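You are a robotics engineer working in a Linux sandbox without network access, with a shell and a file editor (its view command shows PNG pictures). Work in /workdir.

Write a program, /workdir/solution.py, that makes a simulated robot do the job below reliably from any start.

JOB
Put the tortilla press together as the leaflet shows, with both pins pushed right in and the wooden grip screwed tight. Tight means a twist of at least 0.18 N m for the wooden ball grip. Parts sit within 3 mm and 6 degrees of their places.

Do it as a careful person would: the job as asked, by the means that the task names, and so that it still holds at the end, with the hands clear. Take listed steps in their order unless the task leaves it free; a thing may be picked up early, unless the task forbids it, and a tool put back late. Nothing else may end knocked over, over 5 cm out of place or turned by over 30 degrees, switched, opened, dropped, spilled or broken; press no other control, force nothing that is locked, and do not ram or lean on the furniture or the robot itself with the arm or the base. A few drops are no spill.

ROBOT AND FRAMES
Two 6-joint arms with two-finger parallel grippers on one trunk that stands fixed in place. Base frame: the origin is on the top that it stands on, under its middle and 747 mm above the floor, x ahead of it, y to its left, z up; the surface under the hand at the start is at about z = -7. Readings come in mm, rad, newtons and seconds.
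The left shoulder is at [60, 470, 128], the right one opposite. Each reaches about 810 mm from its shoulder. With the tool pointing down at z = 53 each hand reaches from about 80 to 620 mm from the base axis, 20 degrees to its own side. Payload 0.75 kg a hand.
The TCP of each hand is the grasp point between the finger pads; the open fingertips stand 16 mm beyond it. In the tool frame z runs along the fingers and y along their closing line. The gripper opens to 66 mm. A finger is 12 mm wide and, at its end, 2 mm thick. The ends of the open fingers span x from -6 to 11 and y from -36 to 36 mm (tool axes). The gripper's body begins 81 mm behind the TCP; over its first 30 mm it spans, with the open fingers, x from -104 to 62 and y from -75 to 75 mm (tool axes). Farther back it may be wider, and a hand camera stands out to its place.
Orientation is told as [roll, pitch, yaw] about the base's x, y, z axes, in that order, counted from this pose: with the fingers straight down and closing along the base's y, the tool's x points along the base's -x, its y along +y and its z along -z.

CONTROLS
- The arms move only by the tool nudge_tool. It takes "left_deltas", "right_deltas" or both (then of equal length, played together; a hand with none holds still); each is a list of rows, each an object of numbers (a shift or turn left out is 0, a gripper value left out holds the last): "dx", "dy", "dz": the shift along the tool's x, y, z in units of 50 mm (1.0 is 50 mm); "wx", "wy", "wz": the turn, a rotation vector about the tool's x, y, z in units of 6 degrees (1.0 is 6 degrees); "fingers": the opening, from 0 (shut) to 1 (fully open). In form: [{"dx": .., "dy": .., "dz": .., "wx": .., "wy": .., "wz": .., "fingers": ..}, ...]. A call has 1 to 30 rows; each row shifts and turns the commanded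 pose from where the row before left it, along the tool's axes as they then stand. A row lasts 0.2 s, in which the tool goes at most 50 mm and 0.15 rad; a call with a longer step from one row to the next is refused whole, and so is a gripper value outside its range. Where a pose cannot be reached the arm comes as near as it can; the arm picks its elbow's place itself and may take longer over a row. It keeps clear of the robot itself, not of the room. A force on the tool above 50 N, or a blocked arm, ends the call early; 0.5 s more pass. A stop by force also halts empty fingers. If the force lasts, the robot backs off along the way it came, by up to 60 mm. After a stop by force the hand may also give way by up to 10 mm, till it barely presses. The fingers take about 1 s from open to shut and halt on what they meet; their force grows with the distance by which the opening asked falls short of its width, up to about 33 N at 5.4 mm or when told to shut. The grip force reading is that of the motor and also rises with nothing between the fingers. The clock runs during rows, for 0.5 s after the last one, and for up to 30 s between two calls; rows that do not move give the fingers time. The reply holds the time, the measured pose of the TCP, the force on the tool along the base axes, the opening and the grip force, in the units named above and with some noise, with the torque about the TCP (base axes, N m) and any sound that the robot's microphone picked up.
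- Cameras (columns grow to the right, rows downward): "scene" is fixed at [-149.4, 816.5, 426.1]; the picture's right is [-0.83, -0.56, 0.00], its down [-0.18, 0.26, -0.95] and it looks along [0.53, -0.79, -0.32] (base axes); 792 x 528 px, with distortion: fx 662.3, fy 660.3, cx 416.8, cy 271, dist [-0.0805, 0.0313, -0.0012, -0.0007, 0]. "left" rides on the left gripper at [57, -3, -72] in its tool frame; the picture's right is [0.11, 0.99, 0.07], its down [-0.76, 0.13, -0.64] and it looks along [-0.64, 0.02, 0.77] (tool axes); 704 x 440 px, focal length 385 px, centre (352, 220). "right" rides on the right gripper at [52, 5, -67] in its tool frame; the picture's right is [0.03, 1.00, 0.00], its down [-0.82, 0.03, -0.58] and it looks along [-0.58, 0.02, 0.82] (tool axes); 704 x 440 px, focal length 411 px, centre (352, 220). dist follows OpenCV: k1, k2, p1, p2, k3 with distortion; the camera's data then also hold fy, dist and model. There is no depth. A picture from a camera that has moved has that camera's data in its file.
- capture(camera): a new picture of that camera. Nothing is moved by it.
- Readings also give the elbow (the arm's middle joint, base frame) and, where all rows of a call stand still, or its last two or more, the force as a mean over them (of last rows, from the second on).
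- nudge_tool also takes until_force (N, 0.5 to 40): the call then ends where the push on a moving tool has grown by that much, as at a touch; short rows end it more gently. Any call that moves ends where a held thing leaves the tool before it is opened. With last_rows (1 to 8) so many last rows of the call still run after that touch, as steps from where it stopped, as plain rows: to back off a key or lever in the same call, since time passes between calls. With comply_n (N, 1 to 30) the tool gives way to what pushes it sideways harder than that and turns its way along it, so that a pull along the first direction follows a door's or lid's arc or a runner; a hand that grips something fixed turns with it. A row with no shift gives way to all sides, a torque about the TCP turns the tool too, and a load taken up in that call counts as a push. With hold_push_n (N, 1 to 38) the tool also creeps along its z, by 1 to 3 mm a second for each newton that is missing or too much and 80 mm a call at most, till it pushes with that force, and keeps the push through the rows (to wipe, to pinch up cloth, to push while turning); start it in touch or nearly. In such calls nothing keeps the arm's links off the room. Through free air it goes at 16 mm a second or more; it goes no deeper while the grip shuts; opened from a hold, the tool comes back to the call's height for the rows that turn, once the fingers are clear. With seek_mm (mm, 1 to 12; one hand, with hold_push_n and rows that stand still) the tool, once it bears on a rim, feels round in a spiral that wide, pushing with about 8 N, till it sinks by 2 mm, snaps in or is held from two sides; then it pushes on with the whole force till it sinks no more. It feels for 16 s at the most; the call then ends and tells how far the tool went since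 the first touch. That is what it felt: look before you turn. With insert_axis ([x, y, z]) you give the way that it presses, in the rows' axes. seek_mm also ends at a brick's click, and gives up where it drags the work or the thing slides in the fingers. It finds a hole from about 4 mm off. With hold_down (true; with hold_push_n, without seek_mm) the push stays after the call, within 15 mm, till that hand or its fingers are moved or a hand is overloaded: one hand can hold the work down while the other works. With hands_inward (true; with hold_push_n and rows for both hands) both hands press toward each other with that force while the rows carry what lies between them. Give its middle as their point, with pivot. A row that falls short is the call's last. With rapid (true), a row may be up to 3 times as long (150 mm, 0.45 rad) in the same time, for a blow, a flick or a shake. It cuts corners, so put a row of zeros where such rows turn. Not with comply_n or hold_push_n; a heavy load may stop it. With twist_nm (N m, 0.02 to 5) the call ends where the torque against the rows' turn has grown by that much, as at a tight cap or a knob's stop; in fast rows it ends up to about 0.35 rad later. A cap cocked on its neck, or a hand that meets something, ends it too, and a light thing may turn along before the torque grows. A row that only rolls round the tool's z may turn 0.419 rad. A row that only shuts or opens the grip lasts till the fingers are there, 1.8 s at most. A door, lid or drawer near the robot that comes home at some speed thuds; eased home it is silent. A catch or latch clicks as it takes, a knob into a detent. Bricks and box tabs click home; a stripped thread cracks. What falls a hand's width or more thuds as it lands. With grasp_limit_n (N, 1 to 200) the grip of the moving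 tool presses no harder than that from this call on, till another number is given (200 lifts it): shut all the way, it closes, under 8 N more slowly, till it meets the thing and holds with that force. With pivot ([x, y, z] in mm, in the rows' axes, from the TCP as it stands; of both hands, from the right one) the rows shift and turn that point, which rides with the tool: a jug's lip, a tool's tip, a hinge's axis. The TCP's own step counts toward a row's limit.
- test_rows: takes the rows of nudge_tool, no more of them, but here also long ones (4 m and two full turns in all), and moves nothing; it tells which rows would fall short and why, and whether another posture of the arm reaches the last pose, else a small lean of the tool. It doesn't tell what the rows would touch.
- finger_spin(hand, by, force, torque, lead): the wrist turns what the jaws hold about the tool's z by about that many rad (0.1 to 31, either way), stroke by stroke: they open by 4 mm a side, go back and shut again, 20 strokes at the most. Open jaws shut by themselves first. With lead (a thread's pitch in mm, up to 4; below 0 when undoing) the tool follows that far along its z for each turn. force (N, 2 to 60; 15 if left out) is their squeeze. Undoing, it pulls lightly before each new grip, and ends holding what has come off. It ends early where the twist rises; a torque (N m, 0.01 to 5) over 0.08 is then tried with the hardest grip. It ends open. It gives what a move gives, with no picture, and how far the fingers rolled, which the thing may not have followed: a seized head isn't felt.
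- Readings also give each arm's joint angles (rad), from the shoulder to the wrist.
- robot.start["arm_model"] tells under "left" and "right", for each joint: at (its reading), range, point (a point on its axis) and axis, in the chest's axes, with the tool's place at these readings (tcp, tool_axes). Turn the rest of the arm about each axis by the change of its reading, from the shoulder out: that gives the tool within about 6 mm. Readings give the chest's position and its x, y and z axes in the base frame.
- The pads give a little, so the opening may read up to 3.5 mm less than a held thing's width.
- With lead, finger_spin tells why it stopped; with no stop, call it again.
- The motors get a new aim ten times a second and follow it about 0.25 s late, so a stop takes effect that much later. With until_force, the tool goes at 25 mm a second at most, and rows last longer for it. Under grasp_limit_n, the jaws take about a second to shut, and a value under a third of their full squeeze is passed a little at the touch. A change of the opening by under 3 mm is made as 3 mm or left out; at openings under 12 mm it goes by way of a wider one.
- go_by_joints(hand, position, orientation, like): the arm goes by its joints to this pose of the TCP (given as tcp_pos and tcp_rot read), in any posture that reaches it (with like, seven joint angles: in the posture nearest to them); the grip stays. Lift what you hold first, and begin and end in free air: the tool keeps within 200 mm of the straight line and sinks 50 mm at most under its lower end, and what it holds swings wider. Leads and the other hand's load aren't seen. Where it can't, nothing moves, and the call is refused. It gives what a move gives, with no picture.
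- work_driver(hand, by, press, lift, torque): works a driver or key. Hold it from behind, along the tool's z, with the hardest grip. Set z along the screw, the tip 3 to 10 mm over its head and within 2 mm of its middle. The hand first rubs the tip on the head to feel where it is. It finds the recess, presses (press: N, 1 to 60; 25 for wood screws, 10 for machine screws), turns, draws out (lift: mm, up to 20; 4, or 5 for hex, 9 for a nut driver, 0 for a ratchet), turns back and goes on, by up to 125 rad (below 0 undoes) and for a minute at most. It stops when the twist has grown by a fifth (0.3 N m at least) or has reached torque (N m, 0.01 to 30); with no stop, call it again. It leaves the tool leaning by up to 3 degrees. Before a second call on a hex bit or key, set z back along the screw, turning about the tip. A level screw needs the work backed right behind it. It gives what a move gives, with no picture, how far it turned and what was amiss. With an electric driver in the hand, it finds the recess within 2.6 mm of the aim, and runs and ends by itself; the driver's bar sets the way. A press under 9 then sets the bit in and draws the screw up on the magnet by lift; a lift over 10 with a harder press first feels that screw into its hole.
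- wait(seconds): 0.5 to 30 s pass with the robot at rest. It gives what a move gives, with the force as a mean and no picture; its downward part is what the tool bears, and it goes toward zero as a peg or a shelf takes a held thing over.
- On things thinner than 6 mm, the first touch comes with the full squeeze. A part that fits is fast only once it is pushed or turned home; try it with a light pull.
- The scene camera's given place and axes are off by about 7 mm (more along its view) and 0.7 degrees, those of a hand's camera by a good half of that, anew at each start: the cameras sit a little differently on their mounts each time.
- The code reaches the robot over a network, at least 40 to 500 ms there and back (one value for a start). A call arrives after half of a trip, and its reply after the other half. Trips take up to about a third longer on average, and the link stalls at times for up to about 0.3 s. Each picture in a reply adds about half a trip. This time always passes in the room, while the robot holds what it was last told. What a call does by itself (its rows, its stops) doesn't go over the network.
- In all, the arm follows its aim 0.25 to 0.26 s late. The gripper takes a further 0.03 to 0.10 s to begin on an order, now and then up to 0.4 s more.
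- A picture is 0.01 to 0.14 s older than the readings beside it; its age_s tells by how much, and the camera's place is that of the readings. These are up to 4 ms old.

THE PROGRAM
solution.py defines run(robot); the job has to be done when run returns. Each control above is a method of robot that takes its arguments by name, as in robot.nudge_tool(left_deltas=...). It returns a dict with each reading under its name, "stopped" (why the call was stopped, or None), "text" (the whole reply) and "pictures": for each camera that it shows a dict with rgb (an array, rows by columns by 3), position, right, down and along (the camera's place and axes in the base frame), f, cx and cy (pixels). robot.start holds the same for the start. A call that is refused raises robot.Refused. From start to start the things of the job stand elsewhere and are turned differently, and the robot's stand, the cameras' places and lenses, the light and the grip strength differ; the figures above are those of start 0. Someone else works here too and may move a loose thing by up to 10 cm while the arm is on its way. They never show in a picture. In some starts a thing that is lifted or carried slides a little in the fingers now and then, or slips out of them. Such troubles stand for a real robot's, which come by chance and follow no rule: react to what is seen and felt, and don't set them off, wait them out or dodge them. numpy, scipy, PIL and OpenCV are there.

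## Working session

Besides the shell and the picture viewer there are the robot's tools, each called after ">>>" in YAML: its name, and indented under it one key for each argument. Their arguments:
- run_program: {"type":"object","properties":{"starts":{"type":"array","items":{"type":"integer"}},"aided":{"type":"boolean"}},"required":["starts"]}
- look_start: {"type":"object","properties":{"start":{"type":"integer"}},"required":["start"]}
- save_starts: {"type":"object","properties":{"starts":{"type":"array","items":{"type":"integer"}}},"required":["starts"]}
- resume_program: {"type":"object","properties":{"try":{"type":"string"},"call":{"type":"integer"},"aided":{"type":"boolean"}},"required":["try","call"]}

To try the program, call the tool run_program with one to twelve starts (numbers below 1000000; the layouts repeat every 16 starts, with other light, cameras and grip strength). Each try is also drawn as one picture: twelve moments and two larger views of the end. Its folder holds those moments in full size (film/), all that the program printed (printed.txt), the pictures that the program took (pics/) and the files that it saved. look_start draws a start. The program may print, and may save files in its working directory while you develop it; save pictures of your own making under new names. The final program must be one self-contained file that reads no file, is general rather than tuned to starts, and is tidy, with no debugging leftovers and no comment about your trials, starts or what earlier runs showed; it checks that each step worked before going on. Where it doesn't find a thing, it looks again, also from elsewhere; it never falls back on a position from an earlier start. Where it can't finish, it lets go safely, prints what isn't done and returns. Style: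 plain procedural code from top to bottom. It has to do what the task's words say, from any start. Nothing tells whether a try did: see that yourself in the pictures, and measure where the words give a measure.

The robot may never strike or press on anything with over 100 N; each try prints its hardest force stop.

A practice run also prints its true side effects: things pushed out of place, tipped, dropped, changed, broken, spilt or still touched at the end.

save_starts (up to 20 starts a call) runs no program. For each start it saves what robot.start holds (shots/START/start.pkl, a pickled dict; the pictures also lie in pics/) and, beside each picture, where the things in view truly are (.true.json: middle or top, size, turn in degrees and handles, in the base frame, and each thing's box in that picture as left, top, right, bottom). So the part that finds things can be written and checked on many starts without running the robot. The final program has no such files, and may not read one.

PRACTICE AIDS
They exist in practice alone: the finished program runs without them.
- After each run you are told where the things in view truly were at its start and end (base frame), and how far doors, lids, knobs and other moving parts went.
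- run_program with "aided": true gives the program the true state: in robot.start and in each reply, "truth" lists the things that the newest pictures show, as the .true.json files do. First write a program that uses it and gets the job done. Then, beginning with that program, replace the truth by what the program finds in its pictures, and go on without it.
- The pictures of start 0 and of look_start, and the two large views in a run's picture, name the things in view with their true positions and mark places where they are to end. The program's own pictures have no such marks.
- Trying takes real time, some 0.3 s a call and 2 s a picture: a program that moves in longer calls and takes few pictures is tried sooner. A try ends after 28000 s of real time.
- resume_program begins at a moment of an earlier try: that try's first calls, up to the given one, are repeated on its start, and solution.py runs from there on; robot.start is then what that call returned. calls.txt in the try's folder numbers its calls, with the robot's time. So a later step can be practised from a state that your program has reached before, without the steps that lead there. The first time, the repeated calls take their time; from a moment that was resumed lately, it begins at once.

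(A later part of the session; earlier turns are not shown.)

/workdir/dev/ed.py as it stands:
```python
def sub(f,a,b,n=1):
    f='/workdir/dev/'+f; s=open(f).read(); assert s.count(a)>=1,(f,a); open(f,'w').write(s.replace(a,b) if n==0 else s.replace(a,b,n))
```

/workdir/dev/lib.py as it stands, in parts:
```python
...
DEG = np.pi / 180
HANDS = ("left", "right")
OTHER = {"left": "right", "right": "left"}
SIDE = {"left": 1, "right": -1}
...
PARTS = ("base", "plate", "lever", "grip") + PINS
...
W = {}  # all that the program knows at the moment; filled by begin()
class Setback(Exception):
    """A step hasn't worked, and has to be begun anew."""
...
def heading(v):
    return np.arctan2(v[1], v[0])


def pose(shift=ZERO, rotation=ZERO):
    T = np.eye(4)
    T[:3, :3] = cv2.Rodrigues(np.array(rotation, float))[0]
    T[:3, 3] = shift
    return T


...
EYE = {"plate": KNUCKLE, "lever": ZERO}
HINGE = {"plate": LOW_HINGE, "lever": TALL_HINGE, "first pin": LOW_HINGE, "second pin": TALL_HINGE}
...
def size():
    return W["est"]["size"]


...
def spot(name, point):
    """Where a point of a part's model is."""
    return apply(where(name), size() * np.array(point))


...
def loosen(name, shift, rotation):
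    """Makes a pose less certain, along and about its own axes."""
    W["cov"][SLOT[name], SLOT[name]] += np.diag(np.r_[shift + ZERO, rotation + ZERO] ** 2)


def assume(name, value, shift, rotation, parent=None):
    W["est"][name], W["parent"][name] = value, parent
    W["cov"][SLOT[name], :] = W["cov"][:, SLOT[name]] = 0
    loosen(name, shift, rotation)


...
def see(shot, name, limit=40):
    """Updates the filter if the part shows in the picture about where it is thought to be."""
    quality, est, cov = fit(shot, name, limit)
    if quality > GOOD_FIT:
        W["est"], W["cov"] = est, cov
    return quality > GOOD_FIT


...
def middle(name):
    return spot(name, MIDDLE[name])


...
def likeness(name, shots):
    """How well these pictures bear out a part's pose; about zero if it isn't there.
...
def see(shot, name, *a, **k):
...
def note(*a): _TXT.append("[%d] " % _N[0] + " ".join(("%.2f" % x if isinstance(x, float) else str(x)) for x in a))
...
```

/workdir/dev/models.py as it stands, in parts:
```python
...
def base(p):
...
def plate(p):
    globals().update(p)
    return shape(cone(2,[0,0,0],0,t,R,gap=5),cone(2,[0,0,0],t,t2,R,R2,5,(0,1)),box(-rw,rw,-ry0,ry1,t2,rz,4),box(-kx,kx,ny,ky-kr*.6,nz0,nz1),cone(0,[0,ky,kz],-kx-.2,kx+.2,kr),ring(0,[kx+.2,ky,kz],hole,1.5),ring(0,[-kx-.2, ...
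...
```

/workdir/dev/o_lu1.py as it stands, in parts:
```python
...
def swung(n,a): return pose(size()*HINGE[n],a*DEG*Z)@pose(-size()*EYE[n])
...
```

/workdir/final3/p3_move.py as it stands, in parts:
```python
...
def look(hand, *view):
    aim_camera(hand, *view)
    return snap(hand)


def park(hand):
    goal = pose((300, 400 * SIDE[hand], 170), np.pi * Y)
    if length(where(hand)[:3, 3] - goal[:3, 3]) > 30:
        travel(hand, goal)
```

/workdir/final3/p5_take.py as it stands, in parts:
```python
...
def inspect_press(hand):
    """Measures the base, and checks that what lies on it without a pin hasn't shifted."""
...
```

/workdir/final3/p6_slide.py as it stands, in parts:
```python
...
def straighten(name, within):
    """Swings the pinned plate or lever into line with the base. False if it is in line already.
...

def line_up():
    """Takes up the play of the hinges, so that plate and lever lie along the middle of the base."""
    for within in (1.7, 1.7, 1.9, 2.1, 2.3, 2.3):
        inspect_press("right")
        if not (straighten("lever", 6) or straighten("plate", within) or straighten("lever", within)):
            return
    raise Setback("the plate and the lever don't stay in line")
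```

```bash
cd /workdir/dev; cat p4_look.py; cat p1_core.py
```

```text
# ---------------------------------------------------------------- looking for a part

# Wide views for the left hand, mirrored for the right: x, y, bearing and dip in degrees.
WIDE_VIEWS = ((320, 370, -30, 70), (200, 300, -70, 80), (330, 210, -62, 70), (310, 25, -70, 55))
MORE_VIEWS = ((420, 150, -35, 55), (190, 140, -95, 65), (170, 330, -90, 80), (430, 330, -10, 60),
              (330, 510, 10, 70))


def wide_look(hand, x, y, bearing, dip):
    return look(hand, np.array([x, y * SIDE[hand], 0]), bearing * SIDE[hand] * DEG, dip * DEG, 355)


def glimpse(name, shots):
    """Notes roughly where a part lies, without trusting so small a likeness any further."""
    est, cov = dict(W["est"]), W["cov"].copy()
    if not search(name, shots):
        return False
    T, W["est"], W["cov"] = where(name), est, cov
    assume(name, T, 10, 0.05)
    return True


def first_sight_of_base(shots):
    """Looks for the base, allowing for wrists that are bent more or less than is thought."""
    for bend, hand in product((0, -0.045, 0.045), HANDS[::-1]):
        W["est"][hand + " joints"][4] += bend
        if search("base", shots[hand]):
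            return
        W["est"][hand + " joints"][4] -= bend


def survey():
    """Looks over the whole table with both hands, and learns how their cameras sit."""
    shots = {}
    for hand in HANDS:
        shots[hand] = [wide_look(hand, *view) for view in WIDE_VIEWS]
        for shot in shots[hand]:
            see(shot, hand)
        learn_colours(hand, shots[hand])
        park(hand)
    find_board(shots["left"] + shots["right"])
    first_sight_of_base(shots)
    for name in PARTS[1:]:
        glimpse(name, shots[OWNER[name]])
    for hand in HANDS[::-1]:
        locate("base", hand)
    find_board(shots["left"] + shots["right"])


def look_around(name, hand):
    """Takes wide views until the part shows. Each call goes on with other views than the last."""
    rounds = list(product((hand, OTHER[hand]), (WIDE_VIEWS, MORE_VIEWS)))
    for _ in rounds:
        eye, views = rounds[W["rounds"] % len(rounds)]
        W["rounds"] += 1
        if eye not in W["held"]:
            park(OTHER[eye])
            if glimpse(name, [wide_look(eye, *view) for view in views]):
                return
    raise Setback(f"the {name} is nowhere to be seen")


def in_hinge(name, shots):
    """Fits a pin on the axis of its hinge, if its red head shows there."""
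    guesses = [pin_pose(name, out) for out in range(0, 37, 3)]
    heads = np.array([apply(T, np.outer(range(-12, 13, 3), X)) for T in guesses])
    red = np.min([sample(np.float32(coloured(shot, "red")), project(shot, camera_of(shot), heads)).mean(1)
                  for shot in shots], 0)
    if red.max() < 0.5 or not see_again("base", shots, (1, 1, 0), 0.01):
        return False
    attach(name, "base")
    doubt = (3, 0.4, 0.4), 0.02, "base"
    proof, est, cov = max((try_pose(name, inv(where("base")) @ T, doubt, shots, shots[-1], 15)
                           for T, share in zip(guesses, red) if share > 0.85 * red.max()), key=itemgetter(0))
    note('in hinge', name, red.round(1), round(proof))
    if proof > 0:
        W["est"], W["cov"] = est, cov
    return proof > 0


def locate(name, hand):
    """Measures a part's pose from two sides, and follows it if it isn't where it was."""
    found = name in W["est"]
    for attempt in range(6):
        if not found:
            look_around(name, hand)
        park(OTHER[hand])
        target = middle(name)
        bearing = heading(target - SHOULDER[hand]) + (0, 0.3, 0, -0.3, 0, 0.5)[attempt]
        distance = 240 if name in ("base", "plate") else 195
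        shots = [look(hand, target + end * side * where(name)[:3, 1], bearing + side * SIDE[hand] * 35 * DEG,
                      dip * DEG, distance)
                 for side, dip in ((-1, 42), (1, 58)) for end in ((-85, 85) if name == "lever" else (0,))]
        if name == "base":
            loosen(name, (2, 2, 0), 0.02 * Z)
        found = ((name == "base" and all([see(shot, name) for shot in shots]))
                 or (name in PINS and in_hinge(name, shots)) or search(name, shots, True))
        note('located', name, found, middle(name) - target, where(name)[2, :3], [round(fit(shot, name)[0], 2) for shot in shots])
        if found and length(middle(name) - target) < 45:
            if np.mean([fit(shot, name)[0] > GOOD_FIT for shot in shots]) > 0.7:
                W["rounds"] = 0
                return shots
            found = attempt % 2 == 0
    raise Setback(f"the {name} can't be made out")
"""Puts the tortilla press together: top plate, pin, lever, pin, ball grip.

Edge models of the parts are fitted to the pictures of the hand cameras. One Kalman filter
holds the poses of the parts, their size and the errors of both arms and cameras.
Lengths are in mm and angles in rad; a pose is a 4 x 4 matrix in the robot's base frame.
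"""
from itertools import product
from operator import itemgetter

import cv2
import numpy as np
from scipy.ndimage import find_objects, maximum_filter
from scipy.spatial import ConvexHull
from scipy.spatial.transform import Rotation

X, Y, Z = np.eye(3)
ZERO = np.zeros(3)
DEG = np.pi / 180
HANDS = ("left", "right")
OTHER = {"left": "right", "right": "left"}
SIDE = {"left": 1, "right": -1}
PINS = ("first pin", "second pin")
PARTS = ("base", "plate", "lever", "grip") + PINS
STEPS = ("plate", "first pin", "lever", "second pin", "grip")
OWNER = {"base": "right", "plate": "left", "lever": "right", "grip": "left",
         "first pin": "right", "second pin": "right"}
ATTEMPTS = 20

W = {}  # all that the program knows at the moment; filled by begin()


class Setback(Exception):
    """A step hasn't worked, and has to be begun anew."""


# ---------------------------------------------------------------- poses

def unit(v):
    return v / (np.linalg.norm(v, axis=-1, keepdims=True) + 1e-12)


def length(v):
    return float(np.linalg.norm(v))


def wrap(angle):
    return (angle + np.pi) % (2 * np.pi) - np.pi


def heading(v):
    return np.arctan2(v[1], v[0])


def pose(shift=ZERO, rotation=ZERO):
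    T = np.eye(4)
    T[:3, :3] = cv2.Rodrigues(np.array(rotation, float))[0]
    T[:3, 3] = shift
    return T


def turn(rotation):
    return pose(ZERO, rotation)


def inv(T):
    return np.linalg.inv(T)


def apply(T, points):
    return np.asarray(points) @ T[:3, :3].T + T[:3, 3]


def rotation_of(T):
    return Rotation.from_matrix(T[:3, :3]).as_rotvec()


def raised(T, height):
    return pose(height * Z) @ T


# ---------------------------------------------------------------- shapes of the parts
# A solid is (edges, planes). An edge row holds a point, its tangent, and for the contour of a
# round body its signed radius and taper. A plane row holds an outward normal and an offset.

def spread(a, b, gap):
    count = max(2, round(abs(b - a) / gap))
    return a + (b - a) * (np.arange(count) + 0.5) / count


def line(a, b, gap):
    a, b = np.array(a, float), np.array(b, float)
    return np.array([[*(a + t * (b - a)), *unit(b - a), 0, 0]
                     for t in spread(0, 1, gap / length(b - a))])


def box(low, high, gap=3.0):
    low, high = np.array(low, float), np.array(high, float)
    corners = [np.where([i & 1, i & 2, i & 4], high, low) for i in range(8)]
    edges = [line(corners[i], corners[i | bit], gap)
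             for i in range(8) for bit in (1, 2, 4) if not i & bit]
    return np.vstack(edges), np.vstack([np.c_[np.eye(3), high], np.c_[-np.eye(3), -low]])


def ring(axis, centre, radius, gap=2.0):
    angles = spread(0, 2 * np.pi, gap / radius)[:, None]
    out = np.cos(angles) * np.roll(axis, 1) + np.sin(angles) * np.roll(axis, 2)
    return np.c_[centre + radius * out, np.cross(axis, out), 0 * out[:, :2]], np.zeros((0, 4))


def cone(axis, centre, ends, radii, gap=2.0, rims=(0, 1)):
    centre = np.array(centre, float)
    taper = (radii[1] - radii[0]) / (ends[1] - ends[0])
    edges = [ring(axis, centre + axis * ends[i], radii[i], gap)[0] for i in rims]
    edges += [[[*(centre + axis * t), *axis, side * (radii[0] + taper * (t - ends[0])), taper]]
              for t in spread(*ends, gap) for side in (1, -1)]
    facets = 48 if radii[0] > 30 else 16
    normals = ring(axis, ZERO, 1.0, 2 * np.pi / facets)[0][:, :3] - taper * axis
    offsets = normals @ (centre + axis * ends[0]) + radii[0] * np.cos(np.pi / facets)
    lids = [[*axis, centre @ axis + ends[1]], [*-axis, -centre @ axis - ends[0]]]
    return np.vstack(edges), np.vstack([np.c_[normals, offsets] / np.hypot(1, taper), lids])


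def fillet(axis, centre, radius, tapers):
    """The contour of the rounded edge between two cones."""
    return np.array([[*centre, *axis, side * radius, taper]
                     for taper in spread(*tapers, 0.05) for side in (1, -1)]), np.zeros((0, 4))


def shape(*solids):
    return {"edges": np.vstack([edges for edges, _ in solids]),
            "hulls": [planes for _, planes in solids if len(planes)]}


# The base's y runs from its tall ears to its low ears; the pins go in from its +x side.
LOW_HINGE = np.array([0, 97.2, 28.6])
TALL_HINGE = np.array([0, -97.3, 53.6])
EAR_FACE = 23.1
KNUCKLE = np.array([0, 97.3, 8.9])
BAR_MIDDLE = np.array([0, 102.7, -2.15])
STUD_TOP = np.array([0, 201.9, 16.0])
PIN_TIP = np.array([54.1, 0, 0])
PIN_SHOULDER = 9.1
BOSS_TOP = 5.3
EYE = {"plate": KNUCKLE, "lever": ZERO}
HINGE = {"plate": LOW_HINGE, "lever": TALL_HINGE, "first pin": LOW_HINGE, "second pin": TALL_HINGE}


def base_shape():
    solids = [cone(Z, ZERO, (11.5, 18.7), (81, 81), 5),
              box((-22.8, 70, 10.2), (22.8, 111.8, 17.6)),
              box((-22.8, -111.8, 10.2), (22.8, -70, 17.6)),
              box((-14, 107.2, 16), (14, 111.3, 28.3)),
              box((-9.2, -111.4, 16), (9.2, -107.5, 53.2))]
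    for hinge, inner in ((LOW_HINGE, 13.5), (TALL_HINGE, 8.7)):
        for a, b in ((inner, EAR_FACE), (-EAR_FACE, -inner)):
            edges, planes = cone(X, hinge, (a, b), (8.75, 8.75))
            solids.append((edges[edges[:, 2] > hinge[2] - 0.01], planes))
            edges, planes = box((a, hinge[1] - 8.75, 16), (b, hinge[1] + 8.75, hinge[2]), 2.5)
            solids.append((edges[edges[:, 5] > 0.5], planes))
        solids += [ring(X, hinge + x * X, 4.25, 1.2) for x in (EAR_FACE, inner)]
        solids.append(cone(X, hinge, (-25.3, -EAR_FACE), (7.1, 7.1), rims=(0,)))
    return shape(*solids)


PIN_SHAPE = shape(cone(X, ZERO, (-9.1, -7.6), (7.5, 8.85)),
                  cone(X, ZERO, (-7.6, PIN_SHOULDER), (8.85, 8.85), 1.2, rims=(1,)),
                  cone(X, ZERO, (PIN_SHOULDER, 50.5), (3.02, 3.02), rims=()),
                  fillet(X, 50.5 * X, 3.02, (-0.15, -0.55)),
                  cone(X, ZERO, (50.5, PIN_TIP[0]), (3.02, 1.1), 1.2, rims=(1,)))
SHAPES = {
    "base": base_shape(),
    "plate": shape(cone(Z, ZERO, (0, 4.2), (79, 79), 5, rims=(1,)),
                   cone(Z, ZERO, (4.2, 6.8), (79, 76.4), 5, rims=(1,)),
                   box((-5.6, -65.7, 6.8), (5.6, 71.1, 24.2), 4),
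                   box((-12, 67.6, 3.8), (12, 92, 14.2)),
                   cone(X, KNUCKLE, (-12.2, 12.2), (8.7, 8.7)),
                   ring(X, KNUCKLE + 12.2 * X, 4.1, 1.5), ring(X, KNUCKLE - 12.2 * X, 4.1, 1.5)),
    "lever": shape(box((-6.6, 5, -8.6), (6.6, 193, 4.3), 5),
                   cone(X, ZERO, (-7.6, 7.6), (8.7, 8.7)),
                   ring(X, 7.6 * X, 4.1, 1.5), ring(X, -7.6 * X, 4.1, 1.5),
                   cone(Z, STUD_TOP * Y, (-8.8, BOSS_TOP), (12.2, 12.2)),
                   cone(Z, STUD_TOP * Y, (BOSS_TOP, STUD_TOP[2]), (2.6, 2.6), 1.5)),
    "grip": shape(cone(Z, ZERO, (0, 13.1), (10.6, 10.6)), ring(Z, ZERO, 3.8),
                  cone(Z, ZERO, (13.1, 17.2), (10.6, 15.8), rims=(1,)),
                  cone(Z, ZERO, (17.2, 29.3), (15.8, 15.8), rims=()),
                  cone(Z, ZERO, (29.3, 34.6), (15.8, 13))),
    "first pin": PIN_SHAPE,
    "second pin": PIN_SHAPE,
}

# One finger in the tool's axes, with y counted outward from its pad.
FINGER_EDGES = np.vstack([line((-2.6, 0.3, 13), (-14.7, 3.6, -21.7), 1.5),
                          line((-0.6, 0, 16.3), (5.7, 0, 16.5), 0.7),
                          line((9.3, 2.7, 13.3), (15, 15, -15.3), 1.3)])
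FINGER_BODIES = (np.array([(-1.4, 0, 16.3), (6.5, 0, 16.5), (7, 1.5, 16), (-26, 6.6, -54),
                           (16.4, 17.8, -22), (16.4, 4, -22), (16, 24, -30), (-26, 34, -54)]),
                 np.array([(16, 6, -30), (16, 24, -30), (10, 32, -40), (-10, 44, -54),
                           (-24, 8, -54), (18, 26, -50), (18, 7, -50)]))


def both_fingers(points, opening):
    return [(points + opening / 2 * Y) * [1, side, 1] for side in (1, -1)]


def outline(edges, eye):
    """The points and tangents of the edges, with the contours as they appear from eye."""
    points, tangents = edges[:, :3].copy(), edges[:, 3:6].copy()
    real = np.ones(len(edges), bool)
    i = np.flatnonzero(edges[:, 6])
    axis, radius, taper = tangents[i], edges[i, 6:7], edges[i, 7:8]
    along = ((eye - points[i]) * axis).sum(1, keepdims=True)
    across = eye - points[i] - along * axis
    cos = (abs(radius) + taper * along) / (np.linalg.norm(across, axis=1, keepdims=True) + 1e-9)
    real[i] = abs(cos[:, 0]) < 0.98
    cos, across = cos.clip(-1, 1), unit(across)
    out = cos * across + np.sign(radius) * np.sqrt(1 - cos ** 2) * np.cross(axis, across)
    points[i] += abs(radius) * out
    tangents[i] = axis + taper * out
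    return points[real], tangents[real]


def hidden(hulls, eye, points, grow=-0.15):
    """Which points lie in or behind one of the convex hulls."""
    result = np.zeros(len(points), bool)
    for planes in hulls:
        rate = (points - eye) @ planes[:, :3].T
        rate[abs(rate) < 1e-9] = 1e-9
        t = (planes[:, 3] + grow - planes[:, :3] @ eye) / rate
        enter = np.where(rate < 0, t, 0).max(1, initial=0)
        result |= enter < np.where(rate > 0, t, 1).min(1, initial=1)
    return result


# ---------------------------------------------------------------- the arms

SHOULDER = {hand: np.array([60, 470 * SIDE[hand], 128.0]) for hand in HANDS}
UPPER_ARM = np.array([59.55, 0, 300])
FOREARM = 300.0
HAND_LENGTH = 199.8
JOINT_LOW = np.array([-2.0, -0.8, 0.55, -2.9, 0.25, -2.95])
JOINT_HIGH = np.array([2.0, 1.17, 2.9, 2.9, 2.12, 2.95])
JOINT_SAG = np.array([0, 0.012, 0, 0, 0, 0])
JOINT_LAG = np.array([0.005, 0.0125, 0.0075, 0.004, 0.005, 0.006])


def chain(hand, q):
    """The tool's pose at these joint angles, and each joint's twist about the origin."""
    waist = turn(q[0] * Z)
    upper = waist @ turn(q[1] * Y)
    fore = upper @ pose(UPPER_ARM, q[2] * Y) @ turn(q[3] * Z)
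    wrist = fore @ pose(FOREARM * Z, q[4] * Y)
    joints = ((waist, 2), (upper, 1), (upper @ pose(UPPER_ARM), 1), (fore, 2), (wrist, 1), (wrist, 2))
    points = np.array([T[:3, 3] for T, _ in joints]) + SHOULDER[hand]
    axes = np.array([T[:3, i] for T, i in joints])
    tool = pose(SHOULDER[hand]) @ wrist @ pose(HAND_LENGTH * Z, q[5] * Z)
    return tool, np.c_[np.cross(points, axes), axes].T


def solve_arm(hand, tool):
    """The joint angles for this pose; out of reach they leave the elbow straight."""
    wrist = apply(tool, -HAND_LENGTH * Z) - SHOULDER[hand]
    upper, crook = length(UPPER_ARM), np.arctan2(UPPER_ARM[0], UPPER_ARM[2])
    cos = (wrist @ wrist - upper ** 2 - FOREARM ** 2) / (2 * upper * FOREARM)
    bend = np.arccos(np.clip(cos, -1, 1))
    lean = (np.arctan2(length(wrist[:2]), wrist[2]) - crook
            - np.arctan2(FOREARM * np.sin(bend), upper + FOREARM * np.cos(bend)))
    M = (turn(heading(wrist) * Z) @ turn((lean + bend + crook) * Y)).T @ tool
    return np.array([heading(wrist), lean, bend + crook, np.arctan2(M[1, 2], M[0, 2]),
                     np.arccos(np.clip(M[2, 2], -1, 1)), np.arctan2(M[2, 1], -M[2, 0])])


def joints_for(hand, goal):
    """The joint readings at which the tool truly is at goal."""
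    est = W["est"]
    return solve_arm(hand, inv(est[hand + " foot"]) @ goal @ inv(est[hand])) - est[hand + " joints"]


def joint_margin(hand, *goals):
    q = np.array([joints_for(hand, goal) for goal in goals])
    return min((q - JOINT_LOW).min(), (JOINT_HIGH - q).min())


# ---------------------------------------------------------------- the filter

NODES = [hand + end for hand in HANDS for end in (" foot", " joints", "", " camera")] + list(PARTS)
SLOT = {name: slice(6 * i, 6 * i + 6) for i, name in enumerate(NODES)}
STATES = 6 * len(NODES) + 1  # the last one is the size of the parts
WANDER = np.array([1.0, 1.0, 1.0, 0.004, 0.004, 0.004])  # what the joint offsets don't explain


def size():
    return W["est"]["size"]


def place(name, est, joints):
    """The pose of a node, and how each of the filter's states would twist it."""
    if name in HANDS:
        foot, basis = place(name + " foot", est, joints)
        tool, basis[:, SLOT[name + " joints"]] = chain(name, joints[name] + est[name + " joints"])
        T = foot @ tool
    elif W["parent"].get(name):
        T, basis = place(W["parent"][name], est, joints)
    else:
        T, basis = np.eye(4), np.zeros((6, STATES))
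    T = T @ est[name]
    R = T[:3, :3]
    basis[:, SLOT[name]] = np.block([[R, np.cross(T[:3, 3], R.T).T], [0 * R, R]])
    return T, basis


def where(name):
    return place(name, W["est"], W["joints"])[0]


def spot(name, point):
    """Where a point of a part's model is."""
    return apply(where(name), size() * np.array(point))


def corrected(est, change):
    new = {"size": est["size"] * (1 + change[-1])}
    for name in est.keys() - {"size"}:
        step = change[SLOT[name]]
        new[name] = est[name] + step if est[name].ndim == 1 else est[name] @ pose(step[:3], step[3:])
    return new


def loosen(name, shift, rotation):
    """Makes a pose less certain, along and about its own axes."""
    W["cov"][SLOT[name], SLOT[name]] += np.diag(np.r_[shift + ZERO, rotation + ZERO] ** 2)


def assume(name, value, shift, rotation, parent=None):
    W["est"][name], W["parent"][name] = value, parent
    W["cov"][SLOT[name], :] = W["cov"][:, SLOT[name]] = 0
    loosen(name, shift, rotation)


def attach(name, parent):
    """From now on the part rides with parent; with None it lies still."""
    T, before = place(name, W["est"], W["joints"])
    W["est"][name], W["parent"][name] = (inv(where(parent)) @ T if parent else T), parent
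    after = place(name, W["est"], W["joints"])[1]
    change = np.eye(STATES)
    change[SLOT[name]] += np.linalg.solve(after[:, SLOT[name]], before - after)
    W["cov"] = change @ W["cov"] @ change.T


def weigh(jacobian, misfit, weight):
    """The change of the states, and their covariance, after these measurements."""
    cov = np.linalg.solve(np.eye(STATES) + W["cov"] @ (jacobian.T * weight) @ jacobian, W["cov"])
    return cov @ (jacobian.T @ (weight * misfit)), (cov + cov.T) / 2


def read(reply):
    """Takes in the readings of a reply."""
    W["reply"] = reply
    for hand in HANDS:
        tool = pose(reply[hand + "_tcp_pos"],
                    Rotation.from_euler("xyz", reply[hand + "_tcp_rot"]).as_rotvec())
        q = solve_arm(hand, tool @ turn(np.pi * Y))
        keep = np.exp(-length(q - W["joints"].get(hand, q)) / 0.7 - 0.01)
        W["joints"] = {**W["joints"], hand: q}
        W["est"][hand] = pose(keep * W["est"][hand][:3, 3], keep * rotation_of(W["est"][hand]))
        W["cov"][SLOT[hand], :] *= keep
        W["cov"][:, SLOT[hand]] *= keep
        loosen(hand, *np.split(WANDER * np.sqrt(1 - keep ** 2), 2))
    return reply


def opening(hand):
    return W["reply"][hand + "_opening"]


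def begin(robot):
    W.update(robot=robot, est={"size": 1.03}, parent={}, joints={}, colours={}, held={}, fitted=set(),
             cov=np.zeros((STATES, STATES)), rounds=0, lead={hand: -JOINT_SAG for hand in HANDS})
    W["cov"][-1, -1] = 0.04 ** 2
    for hand in HANDS:
        assume(hand + " foot", np.eye(4), 5, 0.003)
        assume(hand + " joints", np.array([0, 0, 0, 0, 0.02, 0]), 0.012, (0.035, 0.035, 0.045))
        assume(hand, np.eye(4), WANDER[:3], WANDER[3:])
    read(robot.start)
    W["aim"] = dict(W["joints"])
    for hand in HANDS:
        picture = robot.start["pictures"][hand]
        axes = np.array([picture["right"], picture["down"], picture["along"]]).T
        mount = inv(chain(hand, W["joints"][hand])[0]) @ pose(picture["position"], rotation_of(axes))
        assume(hand + " camera", mount, (2.5, 2.5, 5), 0.005, hand)


# ---------------------------------------------------------------- seeing

CONTRASTS = np.array([[1 / 3, 1 / 3, 1 / 3], [-3, 3, 0], [0, 2, -2]], np.float32)
BINS = 8


def project(shot, camera, points):
    local = (points - camera[:3, 3]) @ camera[:3, :3]
    return local[..., :2] / np.maximum(local[..., 2:], 1) * shot["f"] + shot["centre"]


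def sample(image, pixels):
    return cv2.remap(image, pixels.astype(np.float32), None, cv2.INTER_LINEAR)


def snap(hand):
    """A new picture of a hand's camera, with its edges worked out."""
    picture = W["robot"].capture(camera=hand)["pictures"][hand]
    shot = {"hand": hand, "joints": W["joints"], "opening": {h: opening(h) for h in HANDS},
            "f": picture["f"], "centre": np.array([picture["cx"], picture["cy"]]) - 0.5,
            "rgb": picture["rgb"], "maps": {}}
    rgb = cv2.GaussianBlur(np.float32(picture["rgb"]), (0, 0), 0.8)
    level = 32 * (cv2.GaussianBlur(rgb, (0, 0), 5) + 14)
    gx = cv2.transform(cv2.Scharr(rgb, cv2.CV_32F, 1, 0) / level, CONTRASTS)
    gy = cv2.transform(cv2.Scharr(rgb, cv2.CV_32F, 0, 1) / level, CONTRASTS)
    xx, xy, yy = (np.einsum("ijk,ijk->ij", a, b) for a, b in ((gx, gx), (gx, gy), (gy, gy)))
    clutter = cv2.GaussianBlur(np.sqrt(xx + yy), (0, 0), 4) ** 2
    shot["tensor"] = np.dstack([xx, xy, yy, clutter])
    fingers = np.zeros(xx.shape, np.uint8)
    for body in FINGER_BODIES:
        for points in both_fingers(body, opening(hand)):
            pixels = project(shot, W["est"][hand + " camera"], points)
            cv2.fillConvexPoly(fingers, cv2.convexHull(np.int32(pixels.round())), 1)
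    shot["free"] = 1 - cv2.dilate(fingers, np.ones((9, 9), np.uint8))
    logs = np.log(cv2.GaussianBlur(rgb, (0, 0), 1) + 8)
    shot["tint"] = logs[..., ::2] - logs[..., 1:2]
    return shot


def edge_strength(tensor, nx, ny):
    """The gradient's energy along a normal, and how much like a sharp edge that is (0 to 1)."""
    energy = (tensor[..., 0] * nx * nx + 2 * tensor[..., 1] * nx * ny + tensor[..., 2] * ny * ny).clip(0)
    share = energy / (tensor[..., 0] + tensor[..., 2] + 1e-7)
    return energy, share ** 4 * energy / (energy + tensor[..., 3] + 0.012 ** 2)


def edge_maps(shot, reach, masked):
    """For each direction, how near the picture's points are to an edge of that direction (0 to 255),
    and how many pixels lie between these points."""
    known, pitch = shot["maps"], max(1, reach // 2)
    if not known:
        angles = np.arange(BINS, dtype=np.float32) * np.pi / BINS
        known["plain"] = [np.uint8(255 * edge_strength(shot["tensor"], np.cos(a), np.sin(a))[1] ** 2)
                          for a in angles]
    if (reach, masked) not in known:
        kernel = np.ones((2 * reach - 1, 2 * reach - 1), np.uint8)
        maps = [cv2.GaussianBlur(cv2.dilate(m * shot["free"] if masked else m, kernel), (0, 0), 0.7 * reach)
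                for m in known["plain"]]
        known[reach, masked] = np.array([np.pad(m[::pitch, ::pitch], 1) for m in maps])
    return known[reach, masked], pitch


def edge_score(maps, pitch, pixels, normals):
    """How well each set of pixels lies on edges with these normals."""
    bins = np.rint(np.arctan2(normals[..., 1], normals[..., 0]) * BINS / np.pi).astype(int) % BINS
    columns = (pixels[..., 0] / pitch + 1.5).clip(0, maps.shape[2] - 1).astype(int)
    rows = (pixels[..., 1] / pitch + 1.5).clip(0, maps.shape[1] - 1).astype(int)
    return maps[bins, rows, columns].mean(-1) / 255


def behind(name, T, eye, points):
    """Which of the points a part with that pose hides from eye."""
    return hidden(SHAPES[name]["hulls"], apply(inv(T), eye) / size(), apply(inv(T), points) / size())


def in_sight(shot, name, est):
    """The edge points of a part that nothing hides, and their tangents, in its own axes."""
    hand, scale = shot["hand"], est["size"]
    if name == hand:
        return (np.vstack(both_fingers(FINGER_EDGES[:, :3], shot["opening"][hand])),
                np.vstack(both_fingers(FINGER_EDGES[:, 3:6], 0)))
    camera = place(hand + " camera", est, shot["joints"])[0]
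    T, eye = place(name, est, shot["joints"])[0], camera[:3, 3]
    points, tangents = outline(SHAPES[name]["edges"], apply(inv(T), eye) / scale)
    world = apply(T, points * scale)
    pixels = project(shot, camera, world)
    seen = np.flatnonzero((sample(shot["free"], pixels[None])[0] > 0.5)
                          & (abs(pixels - shot["centre"]) < shot["centre"] - 3).all(1))
    for other in PARTS:
        if other in est:
            seen = seen[~behind(other, place(other, est, shot["joints"])[0], eye, world[seen])]
    back = inv(place(OTHER[hand], est, shot["joints"])[0])
    hulls = [ConvexHull(finger).equations * [1, 1, 1, -1] for body in FINGER_BODIES
             for finger in both_fingers(body, shot["opening"][OTHER[hand]])]
    seen = seen[~hidden(hulls, apply(back, eye), apply(back, world[seen]), 1.0)]
    return points[seen], tangents[seen]


def predict(shot, name, est, points, tangents):
    """The pixels of these edge points, their normals, and how the states would move the pixels."""
    camera, camera_basis = place(shot["hand"] + " camera", est, shot["joints"])
    T, basis = place(name, est, shot["joints"])
    world = apply(T, points * (est["size"] if name in PARTS else 1))
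    pixels = project(shot, camera, world)
    along = unit(project(shot, camera, world + 0.01 * tangents @ T[:3, :3].T) - pixels)
    depth = (world - camera[:3, 3]) @ camera[:3, 2]
    slope = ((shot["f"] * camera[:3, :2].T - (pixels - shot["centre"])[..., None] * camera[:3, 2])
             / depth[:, None, None])
    motion = np.concatenate([slope, np.cross(world[:, None], slope)], 2) @ (basis - camera_basis)
    if name in PARTS:
        motion[..., -1] = (slope * (world - T[:3, 3])[:, None]).sum(2)
    return pixels, along[:, ::-1] * [1, -1], motion


def nearest_edges(shot, pixels, normals, blur):
    """How far along each normal the likeliest edge lies, how sure that is, and how strong."""
    steps = np.arange(-3 * blur - 1, 3 * blur + 1.1, 0.5)
    tensor = sample(shot["tensor"], pixels[:, None] + steps[:, None] * normals[:, None])
    energy, strength = edge_strength(tensor, normals[:, :1], normals[:, 1:])
    slope = cv2.GaussianBlur(np.sqrt(energy), (5, 1), 1.0)
    before, here, after = slope[:, :-2], slope[:, 1:-1], slope[:, 2:]
    peak = (here > before) & (here >= after)
    offsets = steps[1:-1] + 0.25 * peak * (before - after) / np.minimum(before - 2 * here + after, -1e-9)
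    odds = peak * strength[:, 1:-1] ** 2 * np.exp(-0.5 * (offsets / blur) ** 2)
    best = np.arange(len(pixels)), odds.argmax(1)
    return offsets[best], odds[best] / (odds.sum(1) + 0.15), odds[best]


def likely_changes(shot, name, points, tangents, limit):
    """Searches what the filter deems possible, within about limit pixels, for changes that put
    the model on edges."""
    skip = max(1, len(points) // 130)
    pixels, normals, motion = predict(shot, name, W["est"], points[::skip], tangents[::skip])
    values, vectors = np.linalg.eigh(W["cov"])
    root = vectors * np.sqrt(values.clip(0))
    modes, sizes, directions = np.linalg.svd(motion.reshape(-1, STATES) @ root, full_matrices=False)
    modes, sizes = np.float32(modes[:, :7] * sizes[:7]), sizes[:7] / np.sqrt(len(pixels)) + 1e-6
    if sizes[0] < 1.5:
        return [np.zeros(STATES)]
    random = np.random.default_rng(0)
    kept, width = np.zeros((1, 7)), np.where(sizes > 1.5, np.minimum(1.3, limit / sizes), 0.3)
    for reach in [r for r in (8, 4) if min(sizes[0], limit) > 1.5 * r] + [2, 2, 1]:
        tried = np.repeat(kept, 3000 // len(kept), 0)
        tried = np.vstack([kept, tried + width * random.standard_normal(tried.shape)])
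        moved = np.float32(pixels) + (np.float32(tried) @ modes.T).reshape(len(tried), -1, 2)
        score = edge_score(*edge_maps(shot, reach, name in PARTS), moved, normals)
        kept = tried[np.argsort(0.002 * (tried ** 2).sum(1) - score)[:60]]
        width = np.minimum(0.7, 0.6 * reach / sizes)
    return [root @ directions[:7].T @ kept[0]] + ([np.zeros(STATES)] if sizes[0] < 8 else [])


def fit(shot, name, limit=40):
    """Fits a part to a picture. Gives the quality (0 to 1), the new estimates and covariance."""
    best = 0.0, W["est"], W["cov"]
    edges = in_sight(shot, name, W["est"])
    if len(edges[0]) < (50 if name == "base" else 15):
        return best
    for change in likely_changes(shot, name, *edges, limit):
        for step, blur in enumerate((2.5, 2.0, 1.5, 1.5, 1.2, 1.2)):
            est = corrected(W["est"], change)
            if step % 3 == 0:
                edges = in_sight(shot, name, est)
            if len(edges[0]) < 15:
                break
            pixels, normals, motion = predict(shot, name, est, *edges)
            offsets, sure, strength = nearest_edges(shot, pixels, normals, blur)
            jacobian = np.einsum("ij,ijk->ik", normals, motion)
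            weight = sure / blur ** 2 * min(0.6, 90 / len(sure))
            change, cov = weigh(jacobian, offsets + jacobian @ change, weight)
        else:
            if strength.mean() > best[0]:
                best = float(strength.mean()), corrected(W["est"], change), cov
    return best


GOOD_FIT = 0.18


def see(shot, name, limit=40):
    """Updates the filter if the part shows in the picture about where it is thought to be."""
    quality, est, cov = fit(shot, name, limit)
    if quality > GOOD_FIT:
        W["est"], W["cov"] = est, cov
    return quality > GOOD_FIT
```

```bash
cd /workdir/dev; grep -n "^def " p2_find.py p3_move.py p5_take.py p7_pins.py p8_grip.py; grep -n -A28 "^def inspect_press\|^def lies_right\|^def likeness\|^def see_again\|^def try_pose" p*.py
```

```text
p2_find.py:21:def ground():
p2_find.py:25:def middle(name):
p2_find.py:29:def learn_colours(hand, shots):
p2_find.py:41:def coloured(shot, colour):
p2_find.py:51:def camera_of(shot):
p2_find.py:55:def from_above(shot, image, height):
p2_find.py:62:def find_board(shots):
p2_find.py:75:def footprint(name, T, points):
p2_find.py:81:def resting(name, at, yaw, tilt, height):
p2_find.py:86:def mistaken(name):
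p2_find.py:98:def standing_out(shot):
p2_find.py:104:def outline_matches(shot, name):
p2_find.py:134:def likeness(name, shots):
p2_find.py:151:def try_pose(name, guess, doubt, shots, own, limit):
p2_find.py:167:def look_alikes(T):
p2_find.py:175:def search(name, shots, close=False):
p3_move.py:13:def hand_of(name):
p3_move.py:20:def tool_for(name, goal):
p3_move.py:25:def part_points(names):
p3_move.py:30:def obstacles(*but):
p3_move.py:34:def in_the_way_of(hand):
p3_move.py:38:def elbow(hand, q):
p3_move.py:42:def arm_balls(hand, tool, width):
p3_move.py:50:def gap_to(points, centres, radii):
p3_move.py:57:def gap_between(centres, radii, others, other_radii):
p3_move.py:61:def gap_to_room(centres, radii):
p3_move.py:69:def other_arm(hand):
p3_move.py:73:def room_for(hand, tool, width=66):
p3_move.py:78:def rows_along(path):
p3_move.py:84:def nudge(hand, rows, **options):
p3_move.py:98:def way(hand, q, by, count):
p3_move.py:106:def move_joints(hand, by, step=30, share=1.0):
p3_move.py:125:def move(name, goal, step=30):
p3_move.py:137:def guide(name, goal, slack, lift, step):
p3_move.py:142:def force(hand):
p3_move.py:146:def levers(hand, point):
p3_move.py:152:def settle(name, goal, point=ZERO, within=1.0, tries=12):
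p3_move.py:170:def bear(hand, push):
p3_move.py:175:def ease(hand):
p3_move.py:181:def route(hand, goal):
p3_move.py:200:def travel(name, goal):
p3_move.py:211:def fingers(hand, width, **options):
p3_move.py:215:def touch_down(hand, goal):
p3_move.py:223:def press_down(hand, newtons, sideways=ZERO):
p3_move.py:227:def view_pose(hand, target, bearing, dip, distance):
p3_move.py:235:def aim_camera(hand, target, bearing, dip, distance, room=20):
p3_move.py:256:def look(hand, *view):
p3_move.py:261:def park(hand):
p5_take.py:9:def seat(name):
p5_take.py:19:def miss(name):
p5_take.py:25:def shaft():
p5_take.py:29:def between_ears(name):
p5_take.py:33:def engaged(name, within=7):
p5_take.py:45:def grasp(point, yaw, pitch):
p5_take.py:50:def grasps_for(name, up):
p5_take.py:72:def strain(hand, tool, width, posts):
p5_take.py:81:def close_on(name, hand, hold, width, away=Z, gap=7):
p5_take.py:111:def loosen_in_hand(name, shift, swing):
p5_take.py:120:def note_held(name, hand, in_hand):
p5_take.py:126:def see_held(name, shots):
p5_take.py:135:def upright(name):
p5_take.py:139:def taker(name):
p5_take.py:147:def worker(name):
p5_take.py:153:def hand_over(name):
p5_take.py:185:def take(name):
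p5_take.py:204:def let_go(hand):
p5_take.py:214:def see_again(name, shots, shift, swing):
p5_take.py:220:def watch(name, shift=0.4, swing=0.015, both=False):
p5_take.py:231:def look_on(name, hand, inward):
p5_take.py:242:def bring(name, offset):
p5_take.py:258:def lower_between_ears(name):
p5_take.py:274:def set_down(name, aside):
p5_take.py:288:def lies_right(name, shots):
p5_take.py:301:def on_top(name):
p5_take.py:306:def inspect_press(hand):
p5_take.py:315:def lay(name):
p7_pins.py:7:def pin_pose(name, out, roll=0):
p7_pins.py:12:def feed(name, depth, aim):
p7_pins.py:23:def enter_hinge(name, roll):
p7_pins.py:38:def watch_in_bore(name):
p7_pins.py:53:def hold_down(name, newtons):
p7_pins.py:74:def draw_out(name, roll):
p7_pins.py:89:def push_home(name, roll):
p7_pins.py:125:def check_pin(name):
p7_pins.py:142:def set_pin(name):
p8_grip.py:7:def lower_on_stud():
p8_grip.py:25:def roll_wrist(hand, by, step=0.4, **options):
p8_grip.py:31:def twist(hand):
p8_grip.py:42:def tighten(hand, idle):
p8_grip.py:54:def grip_on_stud(hand):
p8_grip.py:66:def screw_tight():
p8_grip.py:92:def screw_grip():
p2_find.py:134:def likeness(name, shots):
p2_find.py-135-    """How well these pictures bear out a part's pose; about zero if it isn't there.
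p2_find.py-136-    Of the loose lever only edges that run across it count, since any straight line looks like its bar."""
p2_find.py-137-    total = 0
p2_find.py-138-    for shot in shots:
p2_find.py-139-        edges = in_sight(shot, name, W["est"])
p2_find.py-140-        if len(edges[0]) < 15:
p2_find.py-141-            continue
p2_find.py-142-        pixels, normals, _ = predict(shot, name, W["est"], *edges)
p2_find.py-143-        excess = nearest_edges(shot, pixels, normals, 1.3)[2] - 0.8 * GOOD_FIT
p2_find.py-144-        if name == "lever" and not W["parent"][name]:
p2_find.py-145-            sideways = predict(shot, name, W["est"], edges[0], 0 * edges[1] + Y)[1]
p2_find.py-146-            excess = excess[abs((normals * sideways).sum(1)) < 0.92] + 0.3 * GOOD_FIT
p2_find.py-147-        total += excess.sum() / max(len(excess), 15) ** 0.25
p2_find.py-148-    return total
p2_find.py-149-
p2_find.py-150-
p2_find.py:151:def try_pose(name, guess, doubt, shots, own, limit):
p2_find.py-152-    """Fits a guess of a pose to its own picture and then to the others, leaving the filter as it is.
p2_find.py-153-    Gives the likeness, the new estimates and their covariance."""
p2_find.py-154-    start, result = (W["est"], W["cov"]), (0, W["est"], W["cov"])
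p2_find.py-155-    W["est"], W["cov"] = dict(start[0]), start[1].copy()
p2_find.py-156-    assume(name, guess, *doubt)
p2_find.py-157-    if see(own, name, limit):
p2_find.py-158-        for shot in shots:
p2_find.py-159-            if shot is not own:
p2_find.py-160-                see(shot, name)
p2_find.py-161-        if not mistaken(name):
p2_find.py-162-            result = likeness(name, shots), W["est"], W["cov"]
p2_find.py-163-    W["est"], W["cov"] = start
p2_find.py-164-    return result
p2_find.py-165-
p2_find.py-166-
p2_find.py-167-def look_alikes(T):
p2_find.py-168-    """Poses in which the lever's bar lies on the same line, either way round and in any of its rests."""
p2_find.py-169-    bar, level = pose(size() * BAR_MIDDLE), np.arctan2(T[2, 0], T[2, 2])
p2_find.py-170-    rolls = sorted((wrap(level + rest[0] * DEG) for rest in RESTS["lever"]), key=abs)
p2_find.py-171-    return [T @ bar @ pose(slide * Y, roll * Y) @ turn(swing * Z) @ inv(bar)
p2_find.py-172-            for slide, roll, swing in product((0, -22, 22), [0] + rolls[1:], (0, np.pi))]
p2_find.py-173-
p2_find.py-174-
p2_find.py-175-def search(name, shots, close=False):
p2_find.py-176-    """Looks for a part anywhere in these pictures."""
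p2_find.py-177-    matches, guesses = [match for shot in shots for match in outline_matches(shot, name)], []
p2_find.py-178-    if name in W["est"]:
p2_find.py-179-        attach(name, None)
--
p5_take.py:214:def see_again(name, shots, shift, swing):
p5_take.py-215-    """Fits a part of the press anew, which may have shifted and swung round by about that much."""
p5_take.py-216-    loosen(name, shift, swing * Z)
p5_take.py-217-    return any([see(shot, name) for shot in shots])
p5_take.py-218-
p5_take.py-219-
p5_take.py-220-def watch(name, shift=0.4, swing=0.015, both=False):
p5_take.py-221-    """Measures the held part and the press, with its hand's camera or with both."""
p5_take.py-222-    hand = hand_of(name)
p5_take.py-223-    loosen_in_hand(name, shift, swing)
p5_take.py-224-    shots = [snap(eye) for eye in ((OTHER[hand], hand) if both else (hand,))]
p5_take.py-225-    held, base = see_held(name, shots), see_again("base", shots, (shift, shift, 0), swing / 3)
p5_take.py-226-    if name == "lever":
p5_take.py-227-        see(shots[-1], "plate")
p5_take.py-228-    return held and (see_again("lever", shots, 0.2, swing / 2) if name == "grip" else base)
p5_take.py-229-
p5_take.py-230-
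p5_take.py-231-def look_on(name, hand, inward):
p5_take.py-232-    """Brings the free hand's camera to where it sees the held part meet the press, looking toward
p5_take.py-233-    the middle of the press by that share."""
p5_take.py-234-    target = spot("base", TALL_HINGE + STUD_TOP * Y if name == "grip" else HINGE[name] + 5 * Z)
p5_take.py-235-    ahead = unit(target - SHOULDER[hand])
p5_take.py-236-    if name == "grip":
p5_take.py-237-        aim_camera(hand, target, heading(ahead), 22 * DEG, 240, 55)
p5_take.py-238-    else:
p5_take.py-239-        aim_camera(hand, target, heading(ahead + inward * unit(middle("base") - target)), 42 * DEG, 210)
p5_take.py-240-
p5_take.py-241-
p5_take.py-242-def bring(name, offset):
--
p5_take.py:288:def lies_right(name, shots):
p5_take.py-289-    """Measures the plate or the lever on the base, where it can swing a little to either side."""
p5_take.py-290-    attach(name, "base")
p5_take.py-291-    guesses = [W["est"][name]] + [pose(size() * HINGE[name], swing * DEG * Z) @ pose(-size() * EYE[name])
p5_take.py-292-                                  for swing in (-5, -2.5, 0, 2.5, 5)]
p5_take.py-293-    doubt = (1.5, 1.5, 0.5), (0.005, SLANT[name] / 2, 0.018), "base"
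p5_take.py-294-    proof, W["est"], W["cov"] = max((try_pose(name, T, doubt, shots, own, 25)
p5_take.py-295-                                     for T, own in product(guesses, shots)), key=itemgetter(0))
p5_take.py-296-    askew = length(rotation_of(inv(seat(name)) @ where(name)))
p5_take.py-297-    note('lies', name, round(proof), miss(name), rotation_of(inv(seat(name)) @ where(name)) / DEG)
p5_take.py-298-    return proof > 0 and (abs(miss(name)) < LEEWAY[name]).all() and askew < 5 * DEG
p5_take.py-299-
p5_take.py-300-
p5_take.py-301-def on_top(name):
p5_take.py-302-    """Whether no later part has been fitted yet."""
p5_take.py-303-    return not W["fitted"] & set(STEPS[STEPS.index(name) + 1:])
p5_take.py-304-
p5_take.py-305-
p5_take.py:306:def inspect_press(hand):
p5_take.py-307-    """Measures the base, and checks that what lies on it without a pin hasn't shifted."""
p5_take.py-308-    shots = locate("base", hand)
p5_take.py-309-    for name in ("lever", "plate"):
p5_take.py-310-        if name in W["fitted"] and not lies_right(name, shots) and on_top(name) and not engaged(name):
p5_take.py-311-            W["fitted"].remove(name)
p5_take.py-312-            raise Setback(f"the {name} has shifted")
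p5_take.py-313-
p5_take.py-314-
p5_take.py-315-def lay(name):
p5_take.py-316-    hand = take(name)
p5_take.py-317-    if not engaged(name):
p5_take.py-318-        bring(name, pose((size() * OVER_EARS + 12) * Z))
p5_take.py-319-    look_on(name, OTHER[hand], 0.8)
p5_take.py-320-    watch(name, 0.3, 0.01, True)
p5_take.py-321-    set_down(name, 0 if between_ears(name) else lower_between_ears(name))
p5_take.py-322-    shots = [snap(eye) for eye in (OTHER[hand], hand)]
p5_take.py-323-    see_again("base", shots, 0.3, 0.003)
p5_take.py-324-    if not lies_right(name, shots):
p5_take.py-325-        raise Setback(f"the {name} doesn't lie in its place")
```

```bash
cd /workdir/dev; cat > /tmp/e.py <<'E'
import sys; sys.path.insert(0,'/workdir/dev')
from ed import sub
sub('p5_take.py','''            raise Setback(f"the {name} has shifted")

''','''            raise Setback(f"the {name} has shifted")
    return shots

''')
sub('p5_take.py','''def lies_right(name, shots):''','''def swung(name, degrees):
    """The plate's or the lever's pose on the base, swung aside at its hinge."""
    return pose(size() * HINGE[name], degrees * DEG * Z) @ pose(-size() * EYE[name])


def lies_right(name, shots):''')
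sub('p5_take.py','''[pose(size() * HINGE[name], swing * DEG * Z) @ pose(-size() * EYE[name])
                                  for swing in (-5, -2.5, 0, 2.5, 5)]''','''[swung(name, degrees) for degrees in (-5, -2.5, 0, 2.5, 5)]''')
sub('p6_slide.py','''def line_up():
    """Takes up the play of the hinges, so that plate and lever lie along the middle of the base."""
    for within in (1.7, 1.7, 1.9, 2.1, 2.3, 2.3):
        inspect_press("right")
        if not (straighten("lever", 6) or straighten("plate", within) or straighten("lever", within)):
''','''def measure_swings():
    """Measures how plate and lever lie on the base. The rims of plate and base look alike, so both
    hands look across them, and the two parts are fitted together for each swing of the plate."""
    oblique, across, fits = inspect_press("right"), [], []
    for hand in HANDS[::-1]:
        park(OTHER[hand])
        target = spot("base", (-70 * SIDE[hand], 0, 18))
        across.append(look(hand, target, heading(middle("base") - target), 62 * DEG, 260))
    loosen("base", (2, 2, 0), 0.02 * Z)
    shots, est, cov = across + oblique, W["est"], W["cov"]
    for degrees in np.arange(-4.5, 5, 1.5):
        W["est"], W["cov"] = dict(est), cov.copy()
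        assume("plate", swung("plate", degrees), (0.7, 0.5, 0.3), (0.003, 0.003, 0.008), "base")
        for shot, name in product(shots, ("plate", "base")):
            see(shot, name)
        fits.append((likeness("plate", shots) + likeness("base", shots), W["est"], W["cov"]))
    _, W["est"], W["cov"] = max(fits, key=itemgetter(0))
    lies_right("lever", across)
    note('swings', [round(f[0]) for f in fits], [round(likeness(name, across)) for name in PARTS[:3]])
    if min(likeness(name, across) for name in PARTS[:3]) <= 0:
        raise Setback("the plate and the lever can't be made out on the base")


def line_up():
    """Takes up the play of the hinges, so that plate and lever lie along the middle of the base."""
    for within in (1.7, 1.7, 1.7, 1.9, 2.1, 2.3, 2.3):
        measure_swings()
        if not (straighten("lever", 6) or straighten("plate", within) or straighten("lever", 0.85 * within)):
''')
E
python3 /tmp/e.py; python3 build.py; sed -n 120,175p p7_pins.py; sed -n 225,275p p3_move.py; cat nt.sh; cat ends.py
```

```text
    for arm in [hand] * stays_in + [OTHER[hand]] * bool(presses):
        let_go(arm)
    return home


def check_pin(name):
    """Looks from above whether the pin's head is against the ear."""
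    assume(name, inv(where("base")) @ seat(name), (3, 0.3, 0.3), 0.01, "base")
    hand = taker(name)
    park(OTHER[hand])
    loosen("base", (2, 2, 0), 0.02 * Z)
    for swing in (35, -35):
        target = spot(name, 15 * X)
        shot = look(hand, target, heading(target - SHOULDER[hand]) + swing * DEG, 62 * DEG, 185)
        if see(shot, "base") and see(shot, name):
            note('checked', name, miss(name))
            if -1.6 < miss(name)[0] < 3:
                return
    W["fitted"].discard(name)
    raise Setback(f"the {name} isn't right in")


def set_pin(name):
    loose = not engaged(name)
    hand = take(name)
    roll = min((0, 15, -15, 30, -30), key=lambda roll: abs(roll) / 40 + strain(
        hand, tool_for(name, pin_pose(name, 0, roll)), 17, obstacles(*PARTS)))
    if loose and not engaged(name):
        enter_hinge(name, roll)
    if not push_home(name, roll):
        if on_top(name):
            W["fitted"].remove(STEPS[STEPS.index(name) - 1])
        raise Setback(f"the {name} doesn't go through its hinge")
    check_pin(name)


def view_pose(hand, target, bearing, dip, distance):
    """The tool's pose from which the camera sees target just off the fingertips."""
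    eye = W["est"][hand + " camera"][:3, 3] * [1, 0, 1]
    sight = unit(np.array([16, 0, 16]) - eye)
    T = turn(bearing * Z) @ turn((np.arctan2(-sight[0], sight[2]) + dip + np.pi / 2) * Y)
    return pose(target - apply(T, eye + distance * sight)) @ T


def aim_camera(hand, target, bearing, dip, distance, room=20):
    """Goes as near to the wished view of target as the arm safely can."""
    changes = [(swing, nod, farther) for swing in range(-180, 180, 15)
               for nod in (0, -12, 12, -24, 24, 36) for farther in (0, -30, 40, 90, 150)
               if 12 * DEG < dip + nod * DEG < 85 * DEG]
    posts, held = in_the_way_of(hand), [name for name, _ in W["held"].values()]
    least_gap = min(14, room_for(hand, where(hand), opening(hand)) + 5)
    for swing, nod, farther in sorted(changes, key=lambda c: length(np.array(c) / (30, 20, 60))):
        goal = view_pose(hand, target, bearing + swing * DEG, dip + nod * DEG, distance + farther)
        sight = np.linspace((goal @ W["est"][hand + " camera"])[:3, 3], target, 12)
        if (joint_margin(hand, goal) > 0.03 and goal[2, 3] > ground() + 55 and room_for(hand, goal) > room
                and gap_to(posts, *arm_balls(hand, goal, 66)) > 25
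                and gap_between(sight[:-3], 0, *other_arm(hand)) > 5
                and not any(behind(name, where(name), sight[0], sight[-2:-1])[0] for name in held)
                and route(hand, goal)[0] > least_gap):
            travel(hand, goal)
            break
    if opening(hand) < 60:
        fingers(hand, 66)


def look(hand, *view):
    aim_camera(hand, *view)
    return snap(hand)


def park(hand):
    goal = pose((300, 400 * SIDE[hand], 170), np.pi * Y)
    if length(where(hand)[:3, 3] - goal[:3, 3]) > 30:
        travel(hand, goal)
# nt.sh run [from to]
awk -v a=${2:-0} -v b=${3:-99999} '{n=substr($1,2)+0} n>=a && n<=b' /workdir/runs/$1*/notes.txt | sed 's/  */ /g;s/\[ /[/g' | cut -c1-130
# ends.py < lines: start  base(x y z yaw) plate pin lever pin grip   ('-' for a missing one)
import sys,numpy as np
for l in sys.stdin:
    if not l.strip(): continue
    s,*p=l.split('|'); p=[np.array(list(map(float,q.split()))) if q.strip()!='-' else None for q in p]; b=p[0]; a=np.radians(b[3])
    R=np.array([[np.cos(a),np.sin(a),0],[-np.sin(a),np.cos(a),0],[0,0,1]])
    rel=lambda q:'      -      ' if q is None else '(%4.1f %6.1f %3.0f %2.0f°)'%(*R@(q[:3]-b[:3]),(q[3]-b[3]+180)%360-180)
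    pins=sorted([p[2],p[4]],key=lambda q:0 if q is None else q[2])
    print(s,'plate',rel(p[1]),'lever',rel(p[3]),'pins',*map(rel,pins),'grip',rel(np.r_[p[5][:3],b[3]]))
```

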